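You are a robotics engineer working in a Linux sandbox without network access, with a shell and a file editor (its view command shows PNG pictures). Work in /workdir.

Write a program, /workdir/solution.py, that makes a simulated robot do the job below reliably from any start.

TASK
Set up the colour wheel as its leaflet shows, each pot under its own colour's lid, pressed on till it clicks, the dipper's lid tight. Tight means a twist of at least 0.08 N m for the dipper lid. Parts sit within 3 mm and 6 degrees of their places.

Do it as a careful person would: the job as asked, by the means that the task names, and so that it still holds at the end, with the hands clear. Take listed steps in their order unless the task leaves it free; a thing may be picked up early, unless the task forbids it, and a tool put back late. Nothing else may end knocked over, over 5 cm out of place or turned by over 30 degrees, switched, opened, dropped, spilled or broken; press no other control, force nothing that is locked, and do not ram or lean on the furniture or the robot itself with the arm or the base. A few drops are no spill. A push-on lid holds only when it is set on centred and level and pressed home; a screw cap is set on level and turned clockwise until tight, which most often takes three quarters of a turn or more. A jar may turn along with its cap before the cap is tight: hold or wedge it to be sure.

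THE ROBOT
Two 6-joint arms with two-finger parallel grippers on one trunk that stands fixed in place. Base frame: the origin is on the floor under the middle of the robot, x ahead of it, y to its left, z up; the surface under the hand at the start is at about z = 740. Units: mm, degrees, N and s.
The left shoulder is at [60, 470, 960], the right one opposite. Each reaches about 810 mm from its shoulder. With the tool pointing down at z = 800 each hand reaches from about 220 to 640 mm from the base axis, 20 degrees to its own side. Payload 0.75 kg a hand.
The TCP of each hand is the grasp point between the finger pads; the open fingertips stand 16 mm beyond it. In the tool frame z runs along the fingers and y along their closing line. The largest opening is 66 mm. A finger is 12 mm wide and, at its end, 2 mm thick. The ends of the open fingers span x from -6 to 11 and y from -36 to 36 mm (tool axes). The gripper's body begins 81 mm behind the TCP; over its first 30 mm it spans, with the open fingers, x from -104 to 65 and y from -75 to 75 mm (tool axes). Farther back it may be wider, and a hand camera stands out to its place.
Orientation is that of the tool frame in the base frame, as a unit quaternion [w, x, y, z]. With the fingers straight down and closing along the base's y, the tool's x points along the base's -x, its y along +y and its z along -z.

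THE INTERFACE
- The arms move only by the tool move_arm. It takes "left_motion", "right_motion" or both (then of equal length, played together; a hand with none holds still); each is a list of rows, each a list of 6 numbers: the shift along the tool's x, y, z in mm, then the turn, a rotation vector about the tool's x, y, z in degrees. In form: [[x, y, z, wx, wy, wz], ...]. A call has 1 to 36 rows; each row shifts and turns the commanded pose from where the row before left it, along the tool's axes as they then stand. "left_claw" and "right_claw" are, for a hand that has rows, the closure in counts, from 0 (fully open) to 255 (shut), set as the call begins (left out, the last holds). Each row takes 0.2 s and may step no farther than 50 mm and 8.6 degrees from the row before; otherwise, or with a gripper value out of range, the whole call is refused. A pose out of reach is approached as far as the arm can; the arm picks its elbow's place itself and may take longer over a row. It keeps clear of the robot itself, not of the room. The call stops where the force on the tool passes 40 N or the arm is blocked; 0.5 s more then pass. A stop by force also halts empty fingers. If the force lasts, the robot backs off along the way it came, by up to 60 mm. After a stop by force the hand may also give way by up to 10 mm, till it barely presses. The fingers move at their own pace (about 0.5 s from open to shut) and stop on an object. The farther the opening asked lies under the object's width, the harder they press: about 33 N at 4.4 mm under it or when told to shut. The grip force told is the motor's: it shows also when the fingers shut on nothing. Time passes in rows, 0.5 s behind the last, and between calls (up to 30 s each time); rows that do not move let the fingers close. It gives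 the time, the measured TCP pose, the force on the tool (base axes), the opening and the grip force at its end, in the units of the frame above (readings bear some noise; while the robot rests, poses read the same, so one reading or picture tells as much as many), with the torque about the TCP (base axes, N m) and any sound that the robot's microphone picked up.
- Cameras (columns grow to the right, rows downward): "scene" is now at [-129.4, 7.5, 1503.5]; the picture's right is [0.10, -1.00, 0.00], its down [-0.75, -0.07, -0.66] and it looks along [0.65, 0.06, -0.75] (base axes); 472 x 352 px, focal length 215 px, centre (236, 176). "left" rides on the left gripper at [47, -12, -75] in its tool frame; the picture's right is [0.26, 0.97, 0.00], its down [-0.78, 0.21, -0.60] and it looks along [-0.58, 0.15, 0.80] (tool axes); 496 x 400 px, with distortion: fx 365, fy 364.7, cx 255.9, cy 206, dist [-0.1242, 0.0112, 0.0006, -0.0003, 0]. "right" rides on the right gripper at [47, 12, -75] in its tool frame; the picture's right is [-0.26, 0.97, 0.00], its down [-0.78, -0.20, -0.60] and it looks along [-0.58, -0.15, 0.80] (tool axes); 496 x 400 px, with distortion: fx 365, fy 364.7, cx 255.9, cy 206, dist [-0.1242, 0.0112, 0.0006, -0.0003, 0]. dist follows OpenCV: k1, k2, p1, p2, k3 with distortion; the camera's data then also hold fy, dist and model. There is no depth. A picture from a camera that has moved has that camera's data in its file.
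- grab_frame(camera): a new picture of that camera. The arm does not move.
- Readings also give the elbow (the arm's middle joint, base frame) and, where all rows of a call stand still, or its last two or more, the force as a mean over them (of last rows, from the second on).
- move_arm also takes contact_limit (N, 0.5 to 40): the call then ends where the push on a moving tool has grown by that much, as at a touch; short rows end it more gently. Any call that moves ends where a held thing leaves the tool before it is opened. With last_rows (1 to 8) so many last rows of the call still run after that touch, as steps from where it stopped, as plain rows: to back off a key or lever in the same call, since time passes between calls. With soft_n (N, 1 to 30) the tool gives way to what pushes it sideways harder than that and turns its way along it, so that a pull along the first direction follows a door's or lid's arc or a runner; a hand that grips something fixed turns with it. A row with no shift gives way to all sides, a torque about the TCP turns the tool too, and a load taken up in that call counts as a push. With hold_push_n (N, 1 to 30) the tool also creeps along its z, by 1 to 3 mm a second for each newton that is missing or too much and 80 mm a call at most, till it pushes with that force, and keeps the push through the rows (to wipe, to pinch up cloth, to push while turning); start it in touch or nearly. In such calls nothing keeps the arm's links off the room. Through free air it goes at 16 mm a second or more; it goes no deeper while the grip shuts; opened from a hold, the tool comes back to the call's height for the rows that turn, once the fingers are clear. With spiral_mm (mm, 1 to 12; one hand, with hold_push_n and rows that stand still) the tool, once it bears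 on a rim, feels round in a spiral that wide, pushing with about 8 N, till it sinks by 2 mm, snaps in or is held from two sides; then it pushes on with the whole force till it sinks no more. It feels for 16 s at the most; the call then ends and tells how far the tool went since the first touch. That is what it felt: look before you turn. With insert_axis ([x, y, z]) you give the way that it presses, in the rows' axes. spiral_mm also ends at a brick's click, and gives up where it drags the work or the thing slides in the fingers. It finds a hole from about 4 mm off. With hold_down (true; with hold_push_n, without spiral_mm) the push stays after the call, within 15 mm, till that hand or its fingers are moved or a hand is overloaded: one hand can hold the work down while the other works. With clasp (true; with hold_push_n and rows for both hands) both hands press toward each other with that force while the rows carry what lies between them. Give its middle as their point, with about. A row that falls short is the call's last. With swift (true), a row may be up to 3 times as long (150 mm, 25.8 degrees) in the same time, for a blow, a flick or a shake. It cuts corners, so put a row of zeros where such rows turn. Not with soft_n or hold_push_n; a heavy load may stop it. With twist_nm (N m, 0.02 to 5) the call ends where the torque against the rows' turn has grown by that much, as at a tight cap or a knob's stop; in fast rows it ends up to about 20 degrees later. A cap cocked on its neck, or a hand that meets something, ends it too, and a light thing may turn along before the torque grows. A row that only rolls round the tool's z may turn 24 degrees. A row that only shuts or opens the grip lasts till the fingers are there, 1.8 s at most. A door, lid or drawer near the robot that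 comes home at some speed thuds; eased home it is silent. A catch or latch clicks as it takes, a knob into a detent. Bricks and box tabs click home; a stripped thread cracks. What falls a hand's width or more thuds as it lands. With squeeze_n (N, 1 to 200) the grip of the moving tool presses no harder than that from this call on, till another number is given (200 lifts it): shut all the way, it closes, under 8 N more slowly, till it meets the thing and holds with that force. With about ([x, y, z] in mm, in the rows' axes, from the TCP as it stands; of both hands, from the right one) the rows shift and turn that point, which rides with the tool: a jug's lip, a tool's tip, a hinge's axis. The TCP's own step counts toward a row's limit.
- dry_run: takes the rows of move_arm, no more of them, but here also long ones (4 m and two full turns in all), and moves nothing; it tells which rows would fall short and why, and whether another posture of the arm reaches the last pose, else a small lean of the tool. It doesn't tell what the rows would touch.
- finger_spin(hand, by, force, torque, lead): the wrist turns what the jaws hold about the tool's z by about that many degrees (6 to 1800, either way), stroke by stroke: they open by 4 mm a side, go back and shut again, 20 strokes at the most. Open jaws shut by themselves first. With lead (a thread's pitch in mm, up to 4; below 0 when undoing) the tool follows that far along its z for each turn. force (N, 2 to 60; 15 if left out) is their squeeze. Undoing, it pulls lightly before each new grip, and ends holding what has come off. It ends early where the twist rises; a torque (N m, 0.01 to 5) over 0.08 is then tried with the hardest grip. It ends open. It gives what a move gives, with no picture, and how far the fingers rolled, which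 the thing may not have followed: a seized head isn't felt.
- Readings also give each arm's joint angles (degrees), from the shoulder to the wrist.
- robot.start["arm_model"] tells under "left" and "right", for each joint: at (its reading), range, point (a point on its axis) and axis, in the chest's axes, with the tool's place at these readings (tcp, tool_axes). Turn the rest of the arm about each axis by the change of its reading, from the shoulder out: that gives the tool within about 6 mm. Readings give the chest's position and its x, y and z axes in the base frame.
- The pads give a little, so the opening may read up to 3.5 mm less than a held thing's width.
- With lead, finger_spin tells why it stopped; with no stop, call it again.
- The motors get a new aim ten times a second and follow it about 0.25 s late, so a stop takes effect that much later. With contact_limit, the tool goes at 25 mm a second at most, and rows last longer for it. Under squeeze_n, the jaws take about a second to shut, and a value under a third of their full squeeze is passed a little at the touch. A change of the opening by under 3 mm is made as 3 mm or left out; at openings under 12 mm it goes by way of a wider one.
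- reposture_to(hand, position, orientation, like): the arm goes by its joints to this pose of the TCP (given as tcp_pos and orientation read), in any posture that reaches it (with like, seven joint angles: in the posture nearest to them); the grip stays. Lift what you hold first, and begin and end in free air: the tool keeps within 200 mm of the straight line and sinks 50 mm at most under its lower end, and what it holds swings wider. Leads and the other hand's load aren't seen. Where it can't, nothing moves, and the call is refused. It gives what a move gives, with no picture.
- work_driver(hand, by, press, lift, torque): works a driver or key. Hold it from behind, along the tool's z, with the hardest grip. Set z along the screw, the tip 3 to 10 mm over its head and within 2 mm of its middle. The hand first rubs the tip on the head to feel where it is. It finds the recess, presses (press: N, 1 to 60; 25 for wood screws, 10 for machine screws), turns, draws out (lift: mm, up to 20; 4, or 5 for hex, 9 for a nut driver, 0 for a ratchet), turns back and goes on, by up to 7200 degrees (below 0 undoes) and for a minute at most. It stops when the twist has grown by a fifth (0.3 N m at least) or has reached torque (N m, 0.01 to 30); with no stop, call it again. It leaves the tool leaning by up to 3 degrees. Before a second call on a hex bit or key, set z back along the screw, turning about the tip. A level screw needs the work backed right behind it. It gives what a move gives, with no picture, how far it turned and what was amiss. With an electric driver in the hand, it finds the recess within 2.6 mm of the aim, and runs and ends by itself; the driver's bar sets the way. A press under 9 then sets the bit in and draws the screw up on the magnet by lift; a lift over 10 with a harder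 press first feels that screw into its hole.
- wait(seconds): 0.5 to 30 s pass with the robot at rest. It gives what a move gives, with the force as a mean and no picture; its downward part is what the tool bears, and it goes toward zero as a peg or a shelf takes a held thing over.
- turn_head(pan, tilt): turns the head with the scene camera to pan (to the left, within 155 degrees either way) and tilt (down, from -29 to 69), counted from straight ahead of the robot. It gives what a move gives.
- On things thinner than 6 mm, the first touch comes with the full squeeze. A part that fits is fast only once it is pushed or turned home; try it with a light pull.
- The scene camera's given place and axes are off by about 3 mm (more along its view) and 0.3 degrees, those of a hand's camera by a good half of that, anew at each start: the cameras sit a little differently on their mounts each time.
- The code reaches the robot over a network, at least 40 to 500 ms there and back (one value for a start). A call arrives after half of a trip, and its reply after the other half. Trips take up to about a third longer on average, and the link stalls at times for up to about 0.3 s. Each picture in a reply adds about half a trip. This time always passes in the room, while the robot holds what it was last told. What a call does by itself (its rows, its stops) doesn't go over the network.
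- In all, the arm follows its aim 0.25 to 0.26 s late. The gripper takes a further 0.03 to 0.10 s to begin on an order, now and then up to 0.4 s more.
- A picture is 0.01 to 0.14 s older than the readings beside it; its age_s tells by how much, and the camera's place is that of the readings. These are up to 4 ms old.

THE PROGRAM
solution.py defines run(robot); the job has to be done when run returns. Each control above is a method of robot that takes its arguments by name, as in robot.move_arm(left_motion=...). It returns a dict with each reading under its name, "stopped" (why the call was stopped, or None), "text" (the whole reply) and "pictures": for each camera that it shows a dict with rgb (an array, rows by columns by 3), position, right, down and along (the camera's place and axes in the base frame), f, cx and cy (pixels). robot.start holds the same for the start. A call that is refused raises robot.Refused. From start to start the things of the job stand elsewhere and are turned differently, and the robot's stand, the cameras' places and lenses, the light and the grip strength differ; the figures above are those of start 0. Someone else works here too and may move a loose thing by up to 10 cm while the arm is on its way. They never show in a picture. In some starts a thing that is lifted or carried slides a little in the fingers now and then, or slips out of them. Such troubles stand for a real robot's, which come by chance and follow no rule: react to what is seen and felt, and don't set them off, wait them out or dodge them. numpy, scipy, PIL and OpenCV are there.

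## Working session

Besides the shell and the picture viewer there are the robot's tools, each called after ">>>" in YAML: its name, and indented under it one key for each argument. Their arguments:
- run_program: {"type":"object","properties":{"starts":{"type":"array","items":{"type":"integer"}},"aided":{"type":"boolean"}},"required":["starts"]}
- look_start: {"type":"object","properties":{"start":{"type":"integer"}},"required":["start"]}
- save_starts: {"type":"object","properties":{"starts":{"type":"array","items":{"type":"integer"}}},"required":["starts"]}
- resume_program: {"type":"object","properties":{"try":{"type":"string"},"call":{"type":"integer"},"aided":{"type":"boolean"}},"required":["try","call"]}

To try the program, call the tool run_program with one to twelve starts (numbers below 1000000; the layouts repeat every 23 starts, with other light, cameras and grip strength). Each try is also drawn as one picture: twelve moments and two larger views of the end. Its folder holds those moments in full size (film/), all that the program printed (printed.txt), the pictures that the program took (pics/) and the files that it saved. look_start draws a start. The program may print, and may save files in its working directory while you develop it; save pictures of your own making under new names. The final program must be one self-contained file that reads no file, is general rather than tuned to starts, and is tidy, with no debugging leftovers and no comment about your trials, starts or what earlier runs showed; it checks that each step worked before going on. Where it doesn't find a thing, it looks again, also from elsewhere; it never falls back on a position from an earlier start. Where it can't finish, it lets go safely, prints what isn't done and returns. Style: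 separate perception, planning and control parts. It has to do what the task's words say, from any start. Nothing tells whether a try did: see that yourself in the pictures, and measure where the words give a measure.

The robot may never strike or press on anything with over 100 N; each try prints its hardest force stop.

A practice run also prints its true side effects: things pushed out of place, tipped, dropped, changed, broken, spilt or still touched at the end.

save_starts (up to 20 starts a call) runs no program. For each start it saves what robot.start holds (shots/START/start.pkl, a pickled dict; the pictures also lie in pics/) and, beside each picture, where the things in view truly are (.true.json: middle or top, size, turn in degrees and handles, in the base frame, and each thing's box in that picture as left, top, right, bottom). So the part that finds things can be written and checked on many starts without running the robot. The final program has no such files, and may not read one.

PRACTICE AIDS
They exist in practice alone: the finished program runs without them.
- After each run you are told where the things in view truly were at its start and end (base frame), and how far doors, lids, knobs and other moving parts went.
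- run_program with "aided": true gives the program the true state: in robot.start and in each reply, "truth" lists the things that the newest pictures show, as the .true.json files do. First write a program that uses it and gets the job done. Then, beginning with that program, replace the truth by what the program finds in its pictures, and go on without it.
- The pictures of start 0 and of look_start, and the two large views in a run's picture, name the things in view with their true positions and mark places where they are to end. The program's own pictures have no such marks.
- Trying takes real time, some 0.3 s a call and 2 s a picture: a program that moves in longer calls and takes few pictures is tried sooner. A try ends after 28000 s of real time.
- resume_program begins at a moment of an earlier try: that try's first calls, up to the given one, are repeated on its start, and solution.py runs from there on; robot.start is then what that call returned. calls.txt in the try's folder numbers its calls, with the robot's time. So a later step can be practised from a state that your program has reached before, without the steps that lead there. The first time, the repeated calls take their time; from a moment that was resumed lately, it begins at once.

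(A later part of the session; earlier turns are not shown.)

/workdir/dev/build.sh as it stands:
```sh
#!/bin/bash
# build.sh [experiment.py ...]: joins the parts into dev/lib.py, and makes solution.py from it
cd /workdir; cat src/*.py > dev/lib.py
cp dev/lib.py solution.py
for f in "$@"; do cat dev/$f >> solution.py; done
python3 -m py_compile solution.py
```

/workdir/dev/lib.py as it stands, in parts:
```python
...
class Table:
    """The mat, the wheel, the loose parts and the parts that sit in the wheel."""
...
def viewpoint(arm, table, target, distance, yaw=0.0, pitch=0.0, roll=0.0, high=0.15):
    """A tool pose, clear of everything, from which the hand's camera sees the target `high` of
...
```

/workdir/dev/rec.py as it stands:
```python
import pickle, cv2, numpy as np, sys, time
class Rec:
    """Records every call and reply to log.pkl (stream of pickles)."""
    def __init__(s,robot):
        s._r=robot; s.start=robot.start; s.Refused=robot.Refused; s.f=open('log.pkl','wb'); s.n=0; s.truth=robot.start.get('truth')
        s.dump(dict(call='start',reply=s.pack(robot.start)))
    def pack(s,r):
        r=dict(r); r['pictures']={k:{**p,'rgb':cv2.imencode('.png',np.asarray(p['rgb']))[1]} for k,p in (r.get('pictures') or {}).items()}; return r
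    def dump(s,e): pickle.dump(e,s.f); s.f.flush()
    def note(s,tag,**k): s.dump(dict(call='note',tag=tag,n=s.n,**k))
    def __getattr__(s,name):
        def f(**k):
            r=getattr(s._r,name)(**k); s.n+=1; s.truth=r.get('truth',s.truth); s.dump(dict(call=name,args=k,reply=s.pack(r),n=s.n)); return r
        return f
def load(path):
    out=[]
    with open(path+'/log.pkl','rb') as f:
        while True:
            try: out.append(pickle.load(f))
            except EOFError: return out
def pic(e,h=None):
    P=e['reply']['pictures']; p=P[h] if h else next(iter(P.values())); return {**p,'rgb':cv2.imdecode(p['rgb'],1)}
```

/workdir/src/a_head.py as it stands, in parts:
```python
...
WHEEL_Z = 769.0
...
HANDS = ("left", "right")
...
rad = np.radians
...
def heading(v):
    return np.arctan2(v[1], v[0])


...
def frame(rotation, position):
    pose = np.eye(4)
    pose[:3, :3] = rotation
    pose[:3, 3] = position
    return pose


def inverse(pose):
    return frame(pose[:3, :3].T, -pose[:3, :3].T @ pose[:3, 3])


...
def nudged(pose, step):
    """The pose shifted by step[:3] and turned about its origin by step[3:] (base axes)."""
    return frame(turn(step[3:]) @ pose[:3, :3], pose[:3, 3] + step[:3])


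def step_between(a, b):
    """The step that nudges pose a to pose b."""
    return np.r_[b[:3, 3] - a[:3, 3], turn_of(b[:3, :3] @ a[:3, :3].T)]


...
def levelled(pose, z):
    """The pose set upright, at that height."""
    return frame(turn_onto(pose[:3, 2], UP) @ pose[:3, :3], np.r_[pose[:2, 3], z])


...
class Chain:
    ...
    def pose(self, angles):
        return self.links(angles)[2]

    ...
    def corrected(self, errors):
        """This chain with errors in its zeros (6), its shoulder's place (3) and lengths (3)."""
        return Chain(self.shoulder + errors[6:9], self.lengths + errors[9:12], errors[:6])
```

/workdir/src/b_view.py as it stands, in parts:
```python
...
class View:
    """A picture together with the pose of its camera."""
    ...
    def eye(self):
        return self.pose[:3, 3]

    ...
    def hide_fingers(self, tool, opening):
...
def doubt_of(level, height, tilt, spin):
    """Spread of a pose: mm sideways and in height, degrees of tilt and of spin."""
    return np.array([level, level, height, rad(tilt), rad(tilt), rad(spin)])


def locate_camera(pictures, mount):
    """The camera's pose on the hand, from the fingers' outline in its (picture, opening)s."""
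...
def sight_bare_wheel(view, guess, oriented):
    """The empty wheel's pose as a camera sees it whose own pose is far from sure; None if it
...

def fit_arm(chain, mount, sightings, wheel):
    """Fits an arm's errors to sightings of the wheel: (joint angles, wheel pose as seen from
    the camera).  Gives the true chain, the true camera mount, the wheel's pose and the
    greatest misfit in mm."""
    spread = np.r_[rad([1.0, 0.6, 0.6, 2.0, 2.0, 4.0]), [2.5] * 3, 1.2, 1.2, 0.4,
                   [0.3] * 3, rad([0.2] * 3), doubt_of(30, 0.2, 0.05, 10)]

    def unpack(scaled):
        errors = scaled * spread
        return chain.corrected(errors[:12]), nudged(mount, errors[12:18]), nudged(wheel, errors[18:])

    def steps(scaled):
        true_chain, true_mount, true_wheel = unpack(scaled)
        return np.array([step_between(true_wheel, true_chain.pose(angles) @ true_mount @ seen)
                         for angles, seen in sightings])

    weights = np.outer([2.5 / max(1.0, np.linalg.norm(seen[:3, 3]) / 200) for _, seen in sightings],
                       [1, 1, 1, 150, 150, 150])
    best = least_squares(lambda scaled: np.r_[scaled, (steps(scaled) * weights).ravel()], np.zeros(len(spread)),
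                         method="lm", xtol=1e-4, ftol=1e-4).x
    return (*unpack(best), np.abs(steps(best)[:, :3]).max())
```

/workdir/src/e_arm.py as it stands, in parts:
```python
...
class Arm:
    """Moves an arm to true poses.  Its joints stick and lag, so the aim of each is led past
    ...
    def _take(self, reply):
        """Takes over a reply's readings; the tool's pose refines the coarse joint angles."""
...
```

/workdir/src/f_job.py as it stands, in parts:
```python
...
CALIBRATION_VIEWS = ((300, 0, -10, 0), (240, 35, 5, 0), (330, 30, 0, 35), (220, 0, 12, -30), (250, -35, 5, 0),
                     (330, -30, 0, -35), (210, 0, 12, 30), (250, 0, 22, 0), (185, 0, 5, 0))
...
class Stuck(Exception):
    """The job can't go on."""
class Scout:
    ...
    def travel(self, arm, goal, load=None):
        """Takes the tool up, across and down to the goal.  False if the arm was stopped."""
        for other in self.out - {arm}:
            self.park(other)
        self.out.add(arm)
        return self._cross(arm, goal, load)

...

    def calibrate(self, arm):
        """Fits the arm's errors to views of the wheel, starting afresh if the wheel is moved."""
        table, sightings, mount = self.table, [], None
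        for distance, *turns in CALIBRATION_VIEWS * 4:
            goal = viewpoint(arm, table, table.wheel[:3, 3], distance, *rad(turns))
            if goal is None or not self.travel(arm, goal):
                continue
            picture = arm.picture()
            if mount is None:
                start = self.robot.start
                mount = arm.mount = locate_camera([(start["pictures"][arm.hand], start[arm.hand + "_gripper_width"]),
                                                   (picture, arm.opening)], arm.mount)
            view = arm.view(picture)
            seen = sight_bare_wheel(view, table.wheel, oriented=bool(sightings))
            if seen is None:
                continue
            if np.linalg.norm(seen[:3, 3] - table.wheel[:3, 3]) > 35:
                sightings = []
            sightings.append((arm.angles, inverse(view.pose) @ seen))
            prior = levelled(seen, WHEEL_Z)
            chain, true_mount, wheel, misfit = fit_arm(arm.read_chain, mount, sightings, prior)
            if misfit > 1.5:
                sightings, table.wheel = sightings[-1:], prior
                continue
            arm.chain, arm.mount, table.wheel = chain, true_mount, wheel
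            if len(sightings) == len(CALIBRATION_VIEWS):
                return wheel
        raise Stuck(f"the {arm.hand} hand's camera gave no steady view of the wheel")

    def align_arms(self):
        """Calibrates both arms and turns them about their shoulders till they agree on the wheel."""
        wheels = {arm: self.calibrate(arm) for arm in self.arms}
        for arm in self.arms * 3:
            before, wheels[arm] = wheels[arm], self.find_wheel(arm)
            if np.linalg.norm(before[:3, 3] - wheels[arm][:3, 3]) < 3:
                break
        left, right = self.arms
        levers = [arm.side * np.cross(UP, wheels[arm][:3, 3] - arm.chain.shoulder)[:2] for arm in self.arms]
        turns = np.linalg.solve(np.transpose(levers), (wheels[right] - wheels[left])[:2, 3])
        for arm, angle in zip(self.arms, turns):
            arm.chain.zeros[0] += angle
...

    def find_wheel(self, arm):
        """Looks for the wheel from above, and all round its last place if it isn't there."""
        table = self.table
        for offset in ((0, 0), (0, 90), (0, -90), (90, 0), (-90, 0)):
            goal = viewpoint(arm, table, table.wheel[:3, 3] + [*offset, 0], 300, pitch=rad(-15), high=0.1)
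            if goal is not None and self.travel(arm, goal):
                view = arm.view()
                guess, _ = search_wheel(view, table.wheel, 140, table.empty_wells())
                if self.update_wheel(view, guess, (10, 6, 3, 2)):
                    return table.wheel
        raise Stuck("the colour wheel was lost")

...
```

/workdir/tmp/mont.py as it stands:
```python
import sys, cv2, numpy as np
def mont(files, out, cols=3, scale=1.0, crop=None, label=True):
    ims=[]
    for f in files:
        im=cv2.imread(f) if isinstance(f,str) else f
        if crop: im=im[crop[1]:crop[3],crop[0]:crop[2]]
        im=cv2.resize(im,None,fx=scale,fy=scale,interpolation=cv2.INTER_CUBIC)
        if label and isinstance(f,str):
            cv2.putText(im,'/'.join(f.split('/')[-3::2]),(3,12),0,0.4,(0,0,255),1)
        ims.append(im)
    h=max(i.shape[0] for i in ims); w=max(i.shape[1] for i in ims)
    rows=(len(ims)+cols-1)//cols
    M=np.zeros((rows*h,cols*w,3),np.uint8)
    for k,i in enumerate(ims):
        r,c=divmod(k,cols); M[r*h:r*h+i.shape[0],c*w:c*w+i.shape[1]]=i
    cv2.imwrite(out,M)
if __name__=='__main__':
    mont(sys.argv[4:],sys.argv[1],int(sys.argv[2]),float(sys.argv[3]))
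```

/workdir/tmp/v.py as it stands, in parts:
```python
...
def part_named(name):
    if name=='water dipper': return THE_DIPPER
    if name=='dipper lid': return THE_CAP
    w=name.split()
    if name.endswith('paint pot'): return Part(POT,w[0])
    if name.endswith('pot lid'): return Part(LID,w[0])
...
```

```bash
cd /workdir && python3 - <<'EOF'
s=open('src/b_view.py').read()
old=s[s.index('def fit_arm'):]
new='''ArmModel = namedtuple("ArmModel", "chain mount sightings")
ARM_DOUBT = np.r_[rad([1.0, 0.6, 0.6, 2.5, 2.0, 4.0]), [1.5] * 3, 1.2, 1.2, 0.4, [0.3] * 3, rad([0.2] * 3)]


def fit_arms(models, wheel):
    """Fits the errors of one arm or both to their sightings of the wheel, each being joint angles
    and the wheel's pose as seen from the camera.  Gives each arm's true chain and camera mount,
    the wheel's pose and the greatest misfit in mm."""
    spread = np.r_[doubt_of(30, 0.2, 0.05, 10), np.tile(ARM_DOUBT, len(models))]
    weights = np.outer([2.5 / max(1.0, np.linalg.norm(seen[:3, 3]) / 200)
                        for model in models for _, seen in model.sightings], [1, 1, 1, 150, 150, 150])

    def unpack(scaled):
        errors = scaled * spread
        return ([(model.chain.corrected(own[:12]), nudged(model.mount, own[12:]))
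                 for model, own in zip(models, errors[6:].reshape(len(models), -1))], nudged(wheel, errors[:6]))

    def steps(scaled):
        truths, true_wheel = unpack(scaled)
        return np.array([step_between(true_wheel, chain.pose(angles) @ mount @ seen)
                         for model, (chain, mount) in zip(models, truths) for angles, seen in model.sightings])

    best = least_squares(lambda scaled: np.r_[scaled, (steps(scaled) * weights).ravel()], np.zeros(len(spread)),
                         method="lm", xtol=1e-4, ftol=1e-4).x
    return (*unpack(best), np.abs(steps(best)[:, :3]).max())
'''
s=s.replace(old,new)
open('src/b_view.py','w').write(s)
s=open('src/f_job.py').read()
old=s[s.index('    def calibrate'):s.index('    def find_wheel')]
new='''    def calibrate(self, arm):
        """Fits the arm's errors to views of the wheel, starting afresh if the wheel is moved.
        Gives what the fit was made from."""
        table, model = self.table, None
        for distance, *turns in CALIBRATION_VIEWS * 4:
            goal = viewpoint(arm, table, table.wheel[:3, 3], distance, *rad(turns))
            if goal is None or not self.travel(arm, goal):
                continue
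            picture = arm.picture()
            if model is None:
                start = self.robot.start
                arm.mount = locate_camera([(start["pictures"][arm.hand], start[arm.hand + "_gripper_width"]),
                                           (picture, arm.opening)], arm.mount)
                model = ArmModel(arm.read_chain, arm.mount, [])
            view = arm.view(picture)
            seen = sight_bare_wheel(view, table.wheel, oriented=bool(model.sightings))
            if seen is None:
                continue
            if np.linalg.norm(seen[:3, 3] - table.wheel[:3, 3]) > 35:
                model.sightings.clear()
            model.sightings.append((arm.angles, inverse(view.pose) @ seen))
            [truth], wheel, misfit = fit_arms([model], levelled(seen, WHEEL_Z))
            if misfit > 1.5:
                del model.sightings[:-1]
                table.wheel = levelled(seen, WHEEL_Z)
                continue
            (arm.chain, arm.mount), table.wheel = truth, wheel
            if len(model.sightings) == len(CALIBRATION_VIEWS):
                return model
        raise Stuck(f"the {arm.hand} hand's camera gave no steady view of the wheel")

    def calibrate_both(self):
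        """Calibrates each arm, makes sure that both saw the wheel in one place, and fits them together."""
        models, wheels = {}, {}
        for arm in self.arms:
            models[arm], wheels[arm] = self.calibrate(arm), self.table.wheel
        for arm in self.arms * 3:
            moved = inverse(wheels[arm]) @ self.find_wheel(arm)
            if np.linalg.norm(moved[:3, 3]) < 3:
                break
            wheels[arm] = self.table.wheel
            models[arm].sightings[:] = [(angles, seen @ moved) for angles, seen in models[arm].sightings]
        truths, self.table.wheel, _ = fit_arms(list(models.values()), levelled(self.table.wheel, WHEEL_Z))
        for arm, truth in zip(models, truths):
            arm.chain, arm.mount = truth

'''
s=s.replace(old,new)
open('src/f_job.py','w').write(s)
EOF
dev/build.sh; cat > tmp/k1.py <<'EOF'
from v import *
import pickle,sys,time,lib
class R: pass
def rebuild(run):
    L=load(run); r=R(); r.start=dict(L[0]['reply']); r.start['pictures']={h:pic(L[0],h) for h in L[0]['reply']['pictures']}
    arms={h:Arm(r,h) for h in HANDS}; models={}; V=[]; wheel=None
    tb=[e for e in L if e.get('tag')=='table'][0]
    for p,e in zip(L,L[1:]):
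        if p['call']=='move_arm':
            for h in HANDS:
                if h+'_motion' in p['args']: arms[h]._take(p['reply'])
        if e['call']=='note' and 'camera' in e:
            a=arms[e['hand']]
            if a.hand not in models: models[a.hand]=ArmModel(a.read_chain,inverse(e['tool'])@e['camera'],[])
            V.append(dict(png=p['reply']['pictures'][a.hand],hand=a.hand,angles=a.angles.copy(),tag=e['tag'],n=e['n'],opening=e['opening'],truth=p['reply'].get('truth')))
            if e['tag']=='calibrate':
                v=View(pic(p),e['camera']); v.hide_fingers(e['tool'],e['opening'])
                seen=sight_bare_wheel(v,tb['wheel'],True)
                if seen is not None: models[a.hand].sightings.append((a.angles,inverse(v.pose)@seen))
    return models,V,tb
out={}
for s in map(int,sys.argv[2:]):
    models,V,tb=rebuild('runs/015_start%d'%s); t0=time.time()
    tr,w,mis=fit_arms(list(models.values()),levelled(tb['wheel'],769))
    T=[e for v in V for e in v['truth'] if 'disc' in e['name']][0]
    print(s,[len(m.sightings) for m in models.values()],'%.2f %.1fs'%(mis,time.time()-t0),w[:2,3]-T['centre'][:2],np.degrees(heading(w[:3,0])).round(1),*[(np.degrees(c.zeros).round(1),(c.shoulder-m.chain.shoulder).round(1),(c.lengths-m.chain.lengths).round(1)) for (c,_),m in zip(tr,models.values())])
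    tr=dict(zip(models,tr))
    for v in V:
        c,m=tr[v['hand']]; v['tool']=c.pose(v['angles']); v['camera']=v['tool']@m
    pickle.dump(dict(V=V,wheel=w,mat=tb['mat']),open('tmp/data%d.pkl'%s,'wb'))
EOF
(python3 tmp/k1.py a 100 101 103 105 112 > tmp/o1.txt 2>&1 & python3 tmp/k1.py a 113 114 92 99 109 > tmp/o2.txt 2>&1; wait; cat tmp/o1.txt tmp/o2.txt | sed 's/array//g')
```

```text
100 [9, 9] 0.63 0.3s [-1.13 -3.08] -0.3 (([ 0.2, -0.2, -0.1, -2. , -0.5, -2.5]), ([-0. ,  1.1, -0.8]), ([-0.7, -0.7,  0.1])) (([-0.2, -0.2, -0.1,  0.2,  1. , -0. ]), ([ 0. , -1.1, -1.6]), ([-0.6, -0.2,  0.1]))
101 [9, 9] 0.58 0.3s [-0.1   0.27] 0.9 (([ 0.3, -0.2,  0.2, -0.5,  0.1,  0.4]), ([ 0.1, -0.1, -1. ]), ([-0.2,  0.2,  0.1])) (([ 0.6, -0.1, -0.1, -1.6, -0.2, -0.3]), ([-0.1,  0.1, -1.2]), ([-0.8, -0.1,  0.1]))
103 [9, 9] 1.47 0.4s [6.99 5.83] 0.9 (([ 1.4, -0.3, -0.4, -3. , -0.3, -2.4]), ([-0. ,  2.9, -1.1]), ([-1.3, -0.9,  0.1])) (([-1.7,  0.1, -1. ,  6.4, -1.5,  3.3]), ([ 0. , -2.9, -2.4]), ([-1.2, -0.5,  0.2]))
105 [9, 9] 1.13 0.3s [ 8.46 -3.86] -0.3 (([ 0.2, -0. , -0.4, -1.5, -2.9,  0.6]), ([-0. ,  0.8, -0.2]), ([-1.1, -0.3, -0. ])) (([-0.5,  0.4, -0.9,  0.5, -1. ,  1.1]), ([ 0. , -0.8, -2.5]), ([-1.3, -0.5,  0.3]))
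112 [11, 9] 1.74 0.3s [ 3.5  -3.09] -0.4 (([-0.3, -0. , -0.6, -0.2, -1.2, -0.4]), ([ 0. ,  0.4, -1.8]), ([-0.3,  0. ,  0.2])) (([ 0.6,  0.1, -0.3, -2.6,  0.2, -2.5]), ([-0. , -0.4, -1.2]), ([-0.3,  0.8,  0.1]))
113 [9, 9] 0.67 0.3s [3.78 2.61] -0.3 (([ 0.8, -0.2, -0.4, -2. , -0.2,  0.3]), ([-0.1,  1.7, -1.6]), ([-1.7, -0.4,  0.2])) (([-1.3,  0.1, -1. ,  4.6, -0.4,  0.5]), ([ 0.1, -1.7, -1.1]), ([-1.3, -0.3,  0.1]))
114 [9, 9] 0.65 0.3s [3.96 5.75] 0.4 (([-0.1,  0. ,  0.3,  2.6,  0.3, -2.1]), ([ 0.1, -0.8, -0.7]), ([-0.2,  0.1,  0.1])) (([ 1.1,  0.2, -0.6, -1.4, -1.5, -2.2]), ([-0.1,  0.8, -1.6]), ([-0.4,  0.2,  0.2]))
92 [9, 9] 0.62 0.2s [-1.83 -0.21] 0.1 (([-0.1, -0.4,  0.4, -0.2, -0.2,  2.1]), ([-0. ,  0.8, -1.1]), ([-0.8, -0.2,  0.1])) (([ 0. , -0.2,  0.1, -0. ,  0.3, -0.1]), ([ 0. , -0.8, -1.2]), ([-0.2, -0.1,  0.1]))
99 [9, 9] 0.65 0.3s [ 2.46 -2.11] -0.3 (([-0.1,  0.1, -0.2, -0.5, -1.5, -2. ]), ([-0.3,  0.9, -1. ]), ([-0.8, -0.1,  0.1])) (([-2.2, -0.1,  0.1,  4.6,  1.1,  0.5]), ([ 0.3, -0.9, -0.9]), ([-0.4, -0. ,  0.1]))
109 [9, 9] 0.61 0.2s [ 3.47 -0.34] 0.1 (([-0.4, -0.1, -0.1,  0.9, -1.1, -0.3]), ([-0.1,  0.2, -0.7]), ([-0.5,  0.5,  0.1])) (([-0.1,  0. , -0.1, -0.3, -0.6, -1.3]), ([ 0.1, -0.2, -1.3]), ([-0.5,  0.2,  0.1]))
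```

```bash
cd /workdir && cat >> tmp/v.py <<'EOF'
def data(s):
    import pickle
    D=pickle.load(open('tmp/data%d.pkl'%s,'rb')); out=[]
    for d in D['V']:
        v=View({**d['png'],'rgb':cv2.imdecode(d['png']['rgb'],1)},d['camera']); v.hide_fingers(d['tool'],d['opening'])
        v.tag,v.n,v.truth,v.tool,v.hand=d['tag'],d['n'],d['truth'],d['tool'],d['hand']; out.append(v)
    T=[e for v in out for e in v.truth if 'disc' in e['name']][0]
    return out,Table(frame(np.eye(3),[D['wheel'][0,3]+550-T['centre'][0],D['wheel'][1,3],752]),D['wheel']),D
DS=(100,101,103,105,112,113,114,92,99,109)
EOF
cat > tmp/e6.py <<'EOF'
from v import *
ims=[]
for s in DS:
    V,t,D=data(s)
    for v in V:
        if v.tag.startswith('close'):
            e=[e for e in v.truth if str(part_named(e['name']))==v.tag[6:]]
            if e and (e[0]['tilt']>10 or v.tag[6:] in ('dipper','yellow lid')):
                ims.append(cv2.resize(v.image[:260,110:400,::-1].astype(np.uint8),None,fx=0.72,fy=0.72,interpolation=cv2.INTER_AREA))
print(len(ims)); mont(ims[:35],'tmp/a.png',cols=7)
EOF
python3 tmp/e6.py
```

```text
33
```

View /workdir/tmp/a.png

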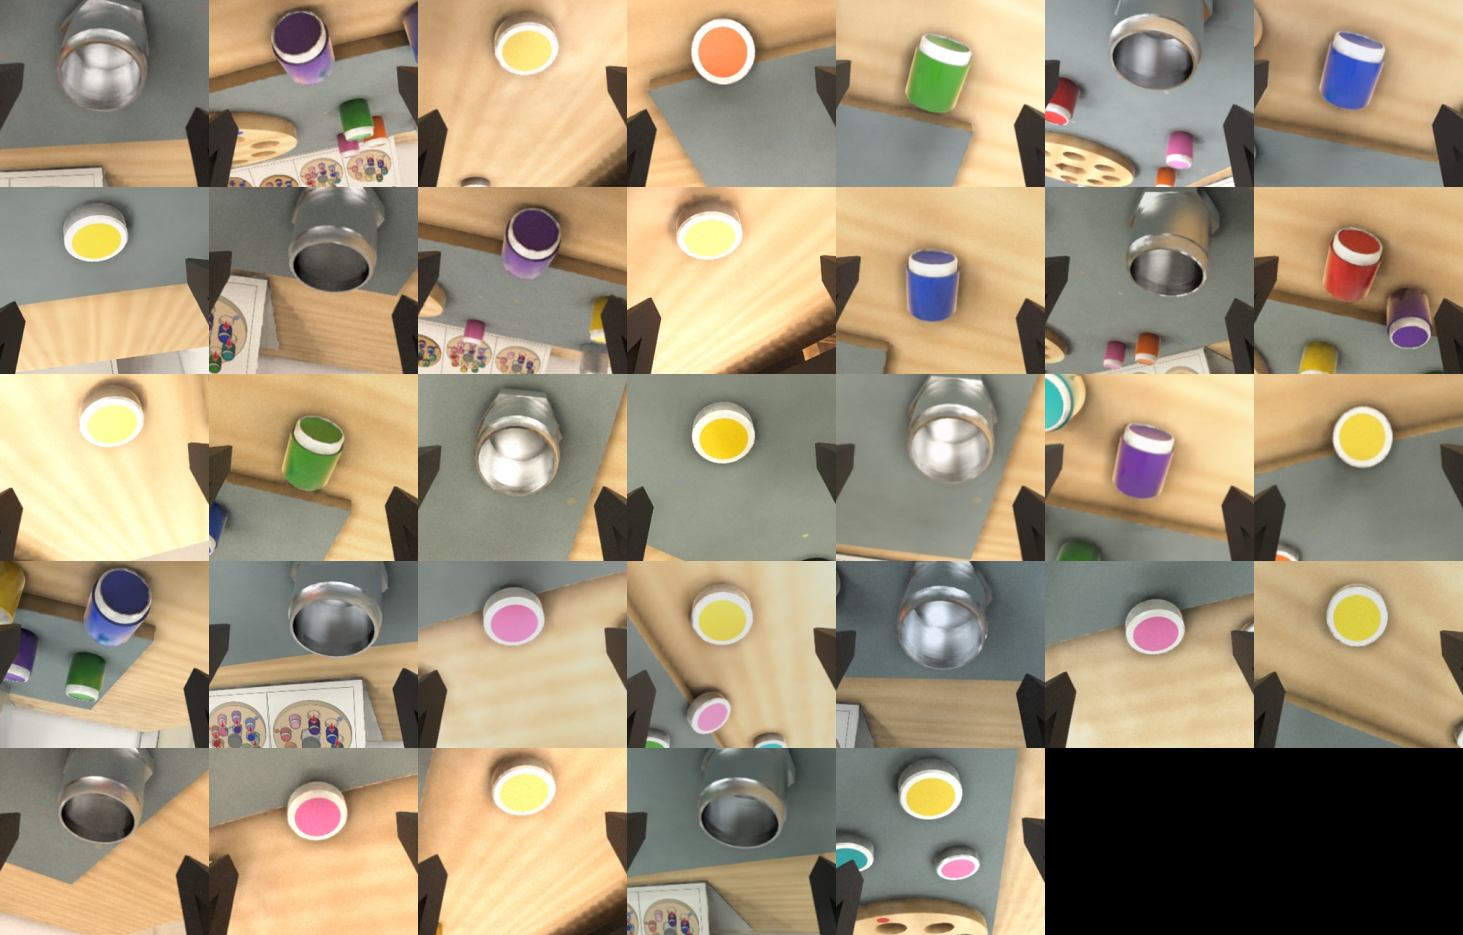

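```bash
cd /workdir && ls -la . src dev tmp | head -120 && cat src/a_head.py
```

```text
.:
total 96
drwxr-xr-x 10 agent agent  4096 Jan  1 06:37 .
drwxr-xr-x 22 root  root   4096 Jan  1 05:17 ..
drwxr-xr-x  2 agent agent  4096 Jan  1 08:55 __pycache__
drwxr-xr-x  3 agent agent  4096 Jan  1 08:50 dev
drwxr-xr-x  2 agent agent  4096 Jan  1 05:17 pics
drwxr-xr-x 32 agent agent  4096 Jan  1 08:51 runs
drwxr-xr-x 25 agent agent  4096 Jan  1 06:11 shots
-rw-r--r--  1 agent agent 54563 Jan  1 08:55 solution.py
drwxr-xr-x  2 agent agent  4096 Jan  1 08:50 src
drwxr-xr-x  3 agent agent  4096 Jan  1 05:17 start0
drwxr-xr-x  2 agent agent  4096 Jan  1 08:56 tmp

dev:
total 136
drwxr-xr-x  3 agent agent  4096 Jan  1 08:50 .
drwxr-xr-x 10 agent agent  4096 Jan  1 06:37 ..
drwxr-xr-x  2 agent agent  4096 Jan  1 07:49 __pycache__
-rwxr-xr-x  1 agent agent   256 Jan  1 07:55 build.sh
-rw-r--r--  1 agent agent  1427 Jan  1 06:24 cam.py
-rw-r--r--  1 agent agent  5792 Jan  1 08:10 common.py
-rw-r--r--  1 agent agent  3558 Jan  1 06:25 fit0.py
-rw-r--r--  1 agent agent   962 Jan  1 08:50 hook.py
-rw-r--r--  1 agent agent  2359 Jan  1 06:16 kin.py
-rw-r--r--  1 agent agent 54563 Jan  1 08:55 lib.py
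-rw-r--r--  1 agent agent  1148 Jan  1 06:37 rec.py
-rw-r--r--  1 agent agent  3132 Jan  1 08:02 x_c1.py
-rw-r--r--  1 agent agent  3169 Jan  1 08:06 x_c2.py
-rw-r--r--  1 agent agent  4069 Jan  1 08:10 x_c3.py
-rw-r--r--  1 agent agent  2021 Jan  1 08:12 x_c4.py
-rw-r--r--  1 agent agent  4193 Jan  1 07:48 x_cal.py
-rw-r--r--  1 agent agent  1647 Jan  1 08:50 x_data.py
-rw-r--r--  1 agent agent  1710 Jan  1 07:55 x_dims.py
-rw-r--r--  1 agent agent  1142 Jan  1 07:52 x_id.py

src:
total 72
drwxr-xr-x  2 agent agent  4096 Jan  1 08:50 .
drwxr-xr-x 10 agent agent  4096 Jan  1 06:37 ..
-rw-r--r--  1 agent agent  8563 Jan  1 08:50 a_head.py
-rw-r--r--  1 agent agent 18600 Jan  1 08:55 b_view.py
-rw-r--r--  1 agent agent 13379 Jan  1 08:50 d_plan.py
-rw-r--r--  1 agent agent  7945 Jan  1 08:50 e_arm.py
-rw-r--r--  1 agent agent  6076 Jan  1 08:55 f_job.py

tmp:
total 144628
drwxr-xr-x  2 agent agent     4096 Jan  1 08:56 .
drwxr-xr-x 10 agent agent     4096 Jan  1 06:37 ..
-rw-r--r--  1 agent agent  1800344 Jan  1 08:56 a.png
-rw-r--r--  1 agent agent      618 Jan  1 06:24 an1.py
-rw-r--r--  1 agent agent      548 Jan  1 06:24 an2.py
-rw-r--r--  1 agent agent     2236 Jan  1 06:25 an3.py
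-rw-r--r--  1 agent agent     2222 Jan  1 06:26 an4.py
-rw-r--r--  1 agent agent     1040 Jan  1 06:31 an5.py
-rw-r--r--  1 agent agent     1777 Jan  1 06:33 an6.py
-rw-r--r--  1 agent agent     3382 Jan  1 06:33 an7.py
-rw-r--r--  1 agent agent     2840 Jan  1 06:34 an8.py
-rw-r--r--  1 agent agent  2094579 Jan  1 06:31 b.png
-rw-r--r--  1 agent agent      982 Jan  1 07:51 c1.py
-rw-r--r--  1 agent agent      312 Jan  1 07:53 c2.py
-rw-r--r--  1 agent agent      276 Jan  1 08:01 d1.py
-rw-r--r--  1 agent agent     2407 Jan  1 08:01 d2.py
-rw-r--r--  1 agent agent      596 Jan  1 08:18 d3.py
-rw-r--r--  1 agent agent 15094882 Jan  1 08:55 data100.pkl
-rw-r--r--  1 agent agent 12705083 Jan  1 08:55 data101.pkl
-rw-r--r--  1 agent agent 15319642 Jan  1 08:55 data103.pkl
-rw-r--r--  1 agent agent 14196496 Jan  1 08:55 data105.pkl
-rw-r--r--  1 agent agent 13836944 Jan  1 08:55 data109.pkl
-rw-r--r--  1 agent agent 15556652 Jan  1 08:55 data112.pkl
-rw-r--r--  1 agent agent 12613385 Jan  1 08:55 data113.pkl
-rw-r--r--  1 agent agent 12662249 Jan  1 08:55 data114.pkl
-rw-r--r--  1 agent agent 15228518 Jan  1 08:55 data92.pkl
-rw-r--r--  1 agent agent 15506656 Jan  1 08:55 data99.pkl
-rw-r--r--  1 agent agent      234 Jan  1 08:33 e1.py
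-rw-r--r--  1 agent agent      505 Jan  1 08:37 e2.py
-rw-r--r--  1 agent agent      583 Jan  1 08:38 e3.py
-rw-r--r--  1 agent agent      530 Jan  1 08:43 e4.py
-rw-r--r--  1 agent agent     1035 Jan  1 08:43 e5.py
-rw-r--r--  1 agent agent      449 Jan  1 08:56 e6.py
-rw-r--r--  1 agent agent     1885 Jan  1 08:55 k1.py
-rw-r--r--  1 agent agent      865 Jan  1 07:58 l.txt
-rw-r--r--  1 agent agent      608 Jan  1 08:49 m1.py
-rw-r--r--  1 agent agent   647945 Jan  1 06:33 med_left.png
-rw-r--r--  1 agent agent   664201 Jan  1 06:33 med_right.png
-rw-r--r--  1 agent agent      822 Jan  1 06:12 mont.py
-rw-r--r--  1 agent agent     1197 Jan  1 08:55 o1.txt
-rw-r--r--  1 agent agent     1191 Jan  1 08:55 o2.txt
-rw-r--r--  1 agent agent     1034 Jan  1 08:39 p1.py
-rw-r--r--  1 agent agent     1185 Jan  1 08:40 p2.py
-rw-r--r--  1 agent agent     1114 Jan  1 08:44 p3.py
-rw-r--r--  1 agent agent      705 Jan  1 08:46 p4.py
-rw-r--r--  1 agent agent      550 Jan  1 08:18 s1.py
-rw-r--r--  1 agent agent     1062 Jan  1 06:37 t1.py
-rw-r--r--  1 agent agent     2658 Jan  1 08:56 v.py
"""Sets up the colour wheel: dipper, dipper lid, eight paint pots and their lids.

Perception finds the wheel and the parts with the cameras and calibrates both arms on the
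wheel.  Planning chooses arms, grasps and resting places.  Control moves the soft arms by
their joints.  The job at the end strings these together and checks every step.

Lengths are in mm and angles in radians, unless a name or a comment says degrees.
Poses are 4x4 matrices in the base frame.
"""
import copy
from collections import namedtuple
from functools import lru_cache

import cv2
import numpy as np
from scipy.ndimage import gaussian_filter1d
from scipy.optimize import least_squares, linear_sum_assignment
from scipy.spatial.transform import Rotation

# ======================================================================================
# The set, its leaflet and the robot's hand
# ======================================================================================

# The leaflet's view from above: colours clockwise from the well with the yellow dot.
COLOURS = ("yellow", "orange", "red", "pink", "purple", "blue", "teal", "green")
DOTTED = ("yellow", "red", "blue")
POT_ORDER = ("pink", "red", "orange", "yellow", "green", "teal", "blue", "purple")
LID_ORDER = ("green", "teal", "blue", "purple", "pink", "red", "orange", "yellow")

TABLE_Z = 740.0
MAT_Z = 752.0
MAT_HALF = np.array([160.0, 400.0])
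WHEEL_Z = 769.0
WHEEL_RADIUS = 102.2
WELL_RING = 68.0
WELL_RADIUS = 16.5
WELL_DEPTH = 12.0
SOCKET_APOTHEM = 24.7
DOT_RING = 93.5
DOT_RADIUS = 6.0

# A kind of part: its greatest radius, its height, the radius of its top face, its width in the
# grip, the jaws' opening round it, and where it is pinched (below its top, behind the fingertips).
Kind = namedtuple("Kind", "name radius height face width opening depth inset")
POT = Kind("pot", 15.0, 34.0, 11.6, 28.5, 40.0, 10.5, 4.0)
LID = Kind("lid", 16.5, 10.0, 12.55, 31.5, 43.0, 6.5, 0.0)
DIPPER = Kind("dipper", 26.5, 49.5, 19.8, 43.3, 57.0, 16.0, 4.0)
CAP = Kind("dipper lid", 24.0, 12.0, 24.0, 47.9, 61.0, 6.5, 0.0)
NECK_RADIUS = 13.3
NECK_HEIGHT = 6.0
HEX_APOTHEM = 23.0
HEX_HEIGHT = 14.5


class Part(namedtuple("Part", "kind colour")):
    """A part of the set.  Its pose is that of the middle of its top, with z along its axis."""

    def __str__(self):
        return f"{self.colour} {self.kind.name}".strip()


THE_DIPPER, THE_CAP = Part(DIPPER, ""), Part(CAP, "")
STEPS = (THE_DIPPER, THE_CAP, *(Part(POT, c) for c in POT_ORDER), *(Part(LID, c) for c in LID_ORDER))

# How far a lid's top stands above what it closes: laid on, and home.
LID_LAID, LID_HOME = 4.6, 3.0
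CAP_LAID, CAP_HOME = 8.7, 4.5

HANDS = ("left", "right")
STAND_FRONT, STAND_TOP = 182.0, 832.0
FULL_OPENING = 66.0
# Outline of a finger as (x, distance out from its pad, z) in the tool frame.
FINGER_TIP = np.array([[-1.7, 0.07, 16.55], [8.2, 0.07, 16.55]])
FINGER_BACK = np.array([[-2.22, 0.07, 15.0], [-20.23, 5.1, -35.0]])
FINGER_FRONT = np.array([[8.22, 3.03, 15.0], [13.3, 13.72, -10.0]])
TIP = np.array([3.2, 0.0, 16.5])


# ======================================================================================
# Geometry
# ======================================================================================

UP = np.array([0.0, 0.0, 1.0])
rad = np.radians


def unit(v):
    return v / (np.linalg.norm(v, axis=-1, keepdims=True) + 1e-12)


def wrap(angle, period=2 * np.pi):
    return (angle + period / 2) % period - period / 2


def turn(vector):
    """Rotation matrix of a rotation vector."""
    return cv2.Rodrigues(np.asarray(vector, float).reshape(3))[0]


def turn_of(matrix):
    """Rotation vector of a rotation matrix."""
    return Rotation.from_matrix(matrix).as_rotvec()


def turn_y(angle):
    c, s = np.cos(angle), np.sin(angle)
    return np.array([[c, 0.0, s], [0.0, 1.0, 0.0], [-s, 0.0, c]])


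def turn_z(angle):
    c, s = np.cos(angle), np.sin(angle)
    return np.array([[c, -s, 0.0], [s, c, 0.0], [0.0, 0.0, 1.0]])


def turn_onto(a, b):
    """The least rotation that takes direction a to direction b."""
    return turn(unit(np.cross(a, b)) * angle_between(a, b))


def angle_between(a, b):
    return np.arctan2(np.linalg.norm(np.cross(a, b)), np.dot(a, b))


def nearest_rotation(matrix):
    u, _, vt = np.linalg.svd(matrix)
    return u @ vt


def heading(v):
    return np.arctan2(v[1], v[0])


def direction(angle):
    """Level unit vector(s) with that heading."""
    return np.stack([np.cos(angle), np.sin(angle), np.zeros_like(angle, float)], -1)


def frame(rotation, position):
    pose = np.eye(4)
    pose[:3, :3] = rotation
    pose[:3, 3] = position
    return pose


def inverse(pose):
    return frame(pose[:3, :3].T, -pose[:3, :3].T @ pose[:3, 3])


def apply(pose, points):
    return np.asarray(points, float) @ pose[:3, :3].T + pose[:3, 3]


def shifted(pose, shift):
    return frame(pose[:3, :3], pose[:3, 3] + shift)


def nudged(pose, step):
    """The pose shifted by step[:3] and turned about its origin by step[3:] (base axes)."""
    return frame(turn(step[3:]) @ pose[:3, :3], pose[:3, 3] + step[:3])


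def step_between(a, b):
    """The step that nudges pose a to pose b."""
    return np.r_[b[:3, 3] - a[:3, 3], turn_of(b[:3, :3] @ a[:3, :3].T)]


def attitude(yaw, pitch):
    """Tool rotation with the fingers leaning from straight down towards the heading yaw."""
    return turn_z(yaw) @ turn_y(np.pi - pitch)


def backed(tool, distance):
    """The tool's pose drawn back along its fingers and a little upwards."""
    return shifted(tool, distance * unit(0.4 * UP - tool[:3, 2]))


def tilt_of(pose):
    return angle_between(pose[:3, 2], UP)


def levelled(pose, z):
    """The pose set upright, at that height."""
    return frame(turn_onto(pose[:3, 2], UP) @ pose[:3, :3], np.r_[pose[:2, 3], z])


def stance(top, axis):
    """Pose of a round part with that axis, its x axis in the upright plane through the axis."""
    return frame(turn_z(heading(axis)) @ turn_y(angle_between(axis, UP)), top)


def ring(radius, count, z=0.0):
    """Points on a circle round the z axis, and their outward directions."""
    outward = direction((np.arange(count) + 0.5) * 2 * np.pi / count)
    return radius * outward + z * UP, outward


class Chain:
    """Kinematics of an arm.  Its angles are: heading, lean of the upper arm, bend of the
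    elbow, roll of the forearm, bend of the wrist and roll of the tool."""

    def __init__(self, shoulder, lengths, zeros=np.zeros(6)):
        self.shoulder = np.asarray(shoulder, float)
        self.lengths = np.asarray(lengths, float)
        self.zeros = zeros

    def links(self, angles):
        """The joints' axes, a point on each of them, and the tool's pose."""
        q = angles + self.zeros
        base = turn_z(q[0])
        forearm = base @ turn_y(q[1] + q[2])
        rolled = forearm @ turn_z(q[3])
        tool = rolled @ turn_y(q[4]) @ turn_z(q[5])
        elbow = self.shoulder + self.lengths[0] * (base @ turn_y(q[1]))[:, 2]
        wrist = elbow + self.lengths[1] * forearm[:, 2]
        axes = np.array([UP, base[:, 1], base[:, 1], forearm[:, 2], rolled[:, 1], tool[:, 2]])
        points = np.array([self.shoulder, self.shoulder, elbow, wrist, wrist, wrist])
        return axes, points, frame(tool, wrist + self.lengths[2] * tool[:, 2])

    def pose(self, angles):
        return self.links(angles)[2]

    def jacobian(self, angles):
        axes, points, tool = self.links(angles)
        return np.vstack([np.cross(axes, tool[:3, 3] - points).T, axes.T])

    def solve(self, pose):
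        """Angles for a pose, elbow up; the elbow comes out straight where it is too far."""
        upper, fore, hand = self.lengths
        reach = pose[:3, 3] - hand * pose[:3, 2] - self.shoulder
        azimuth = heading(reach)
        cosine = (reach @ reach - upper ** 2 - fore ** 2) / (2 * upper * fore)
        bend = np.arccos(min(1.0, max(-1.0, cosine)))
        lean = (np.arctan2(np.hypot(reach[0], reach[1]), reach[2])
                - np.arctan2(fore * np.sin(bend), upper + fore * np.cos(bend)))
        rest = (turn_z(azimuth) @ turn_y(lean + bend)).T @ pose[:3, :3]
        wrist = (np.arctan2(rest[1, 2], rest[0, 2]), np.arccos(min(1.0, rest[2, 2])),
                 np.arctan2(rest[2, 1], -rest[2, 0]))
        return np.array([azimuth, lean, bend, *wrist]) - self.zeros

    def corrected(self, errors):
        """This chain with errors in its zeros (6), its shoulder's place (3) and lengths (3)."""
        return Chain(self.shoulder + errors[6:9], self.lengths + errors[9:12], errors[:6])
```

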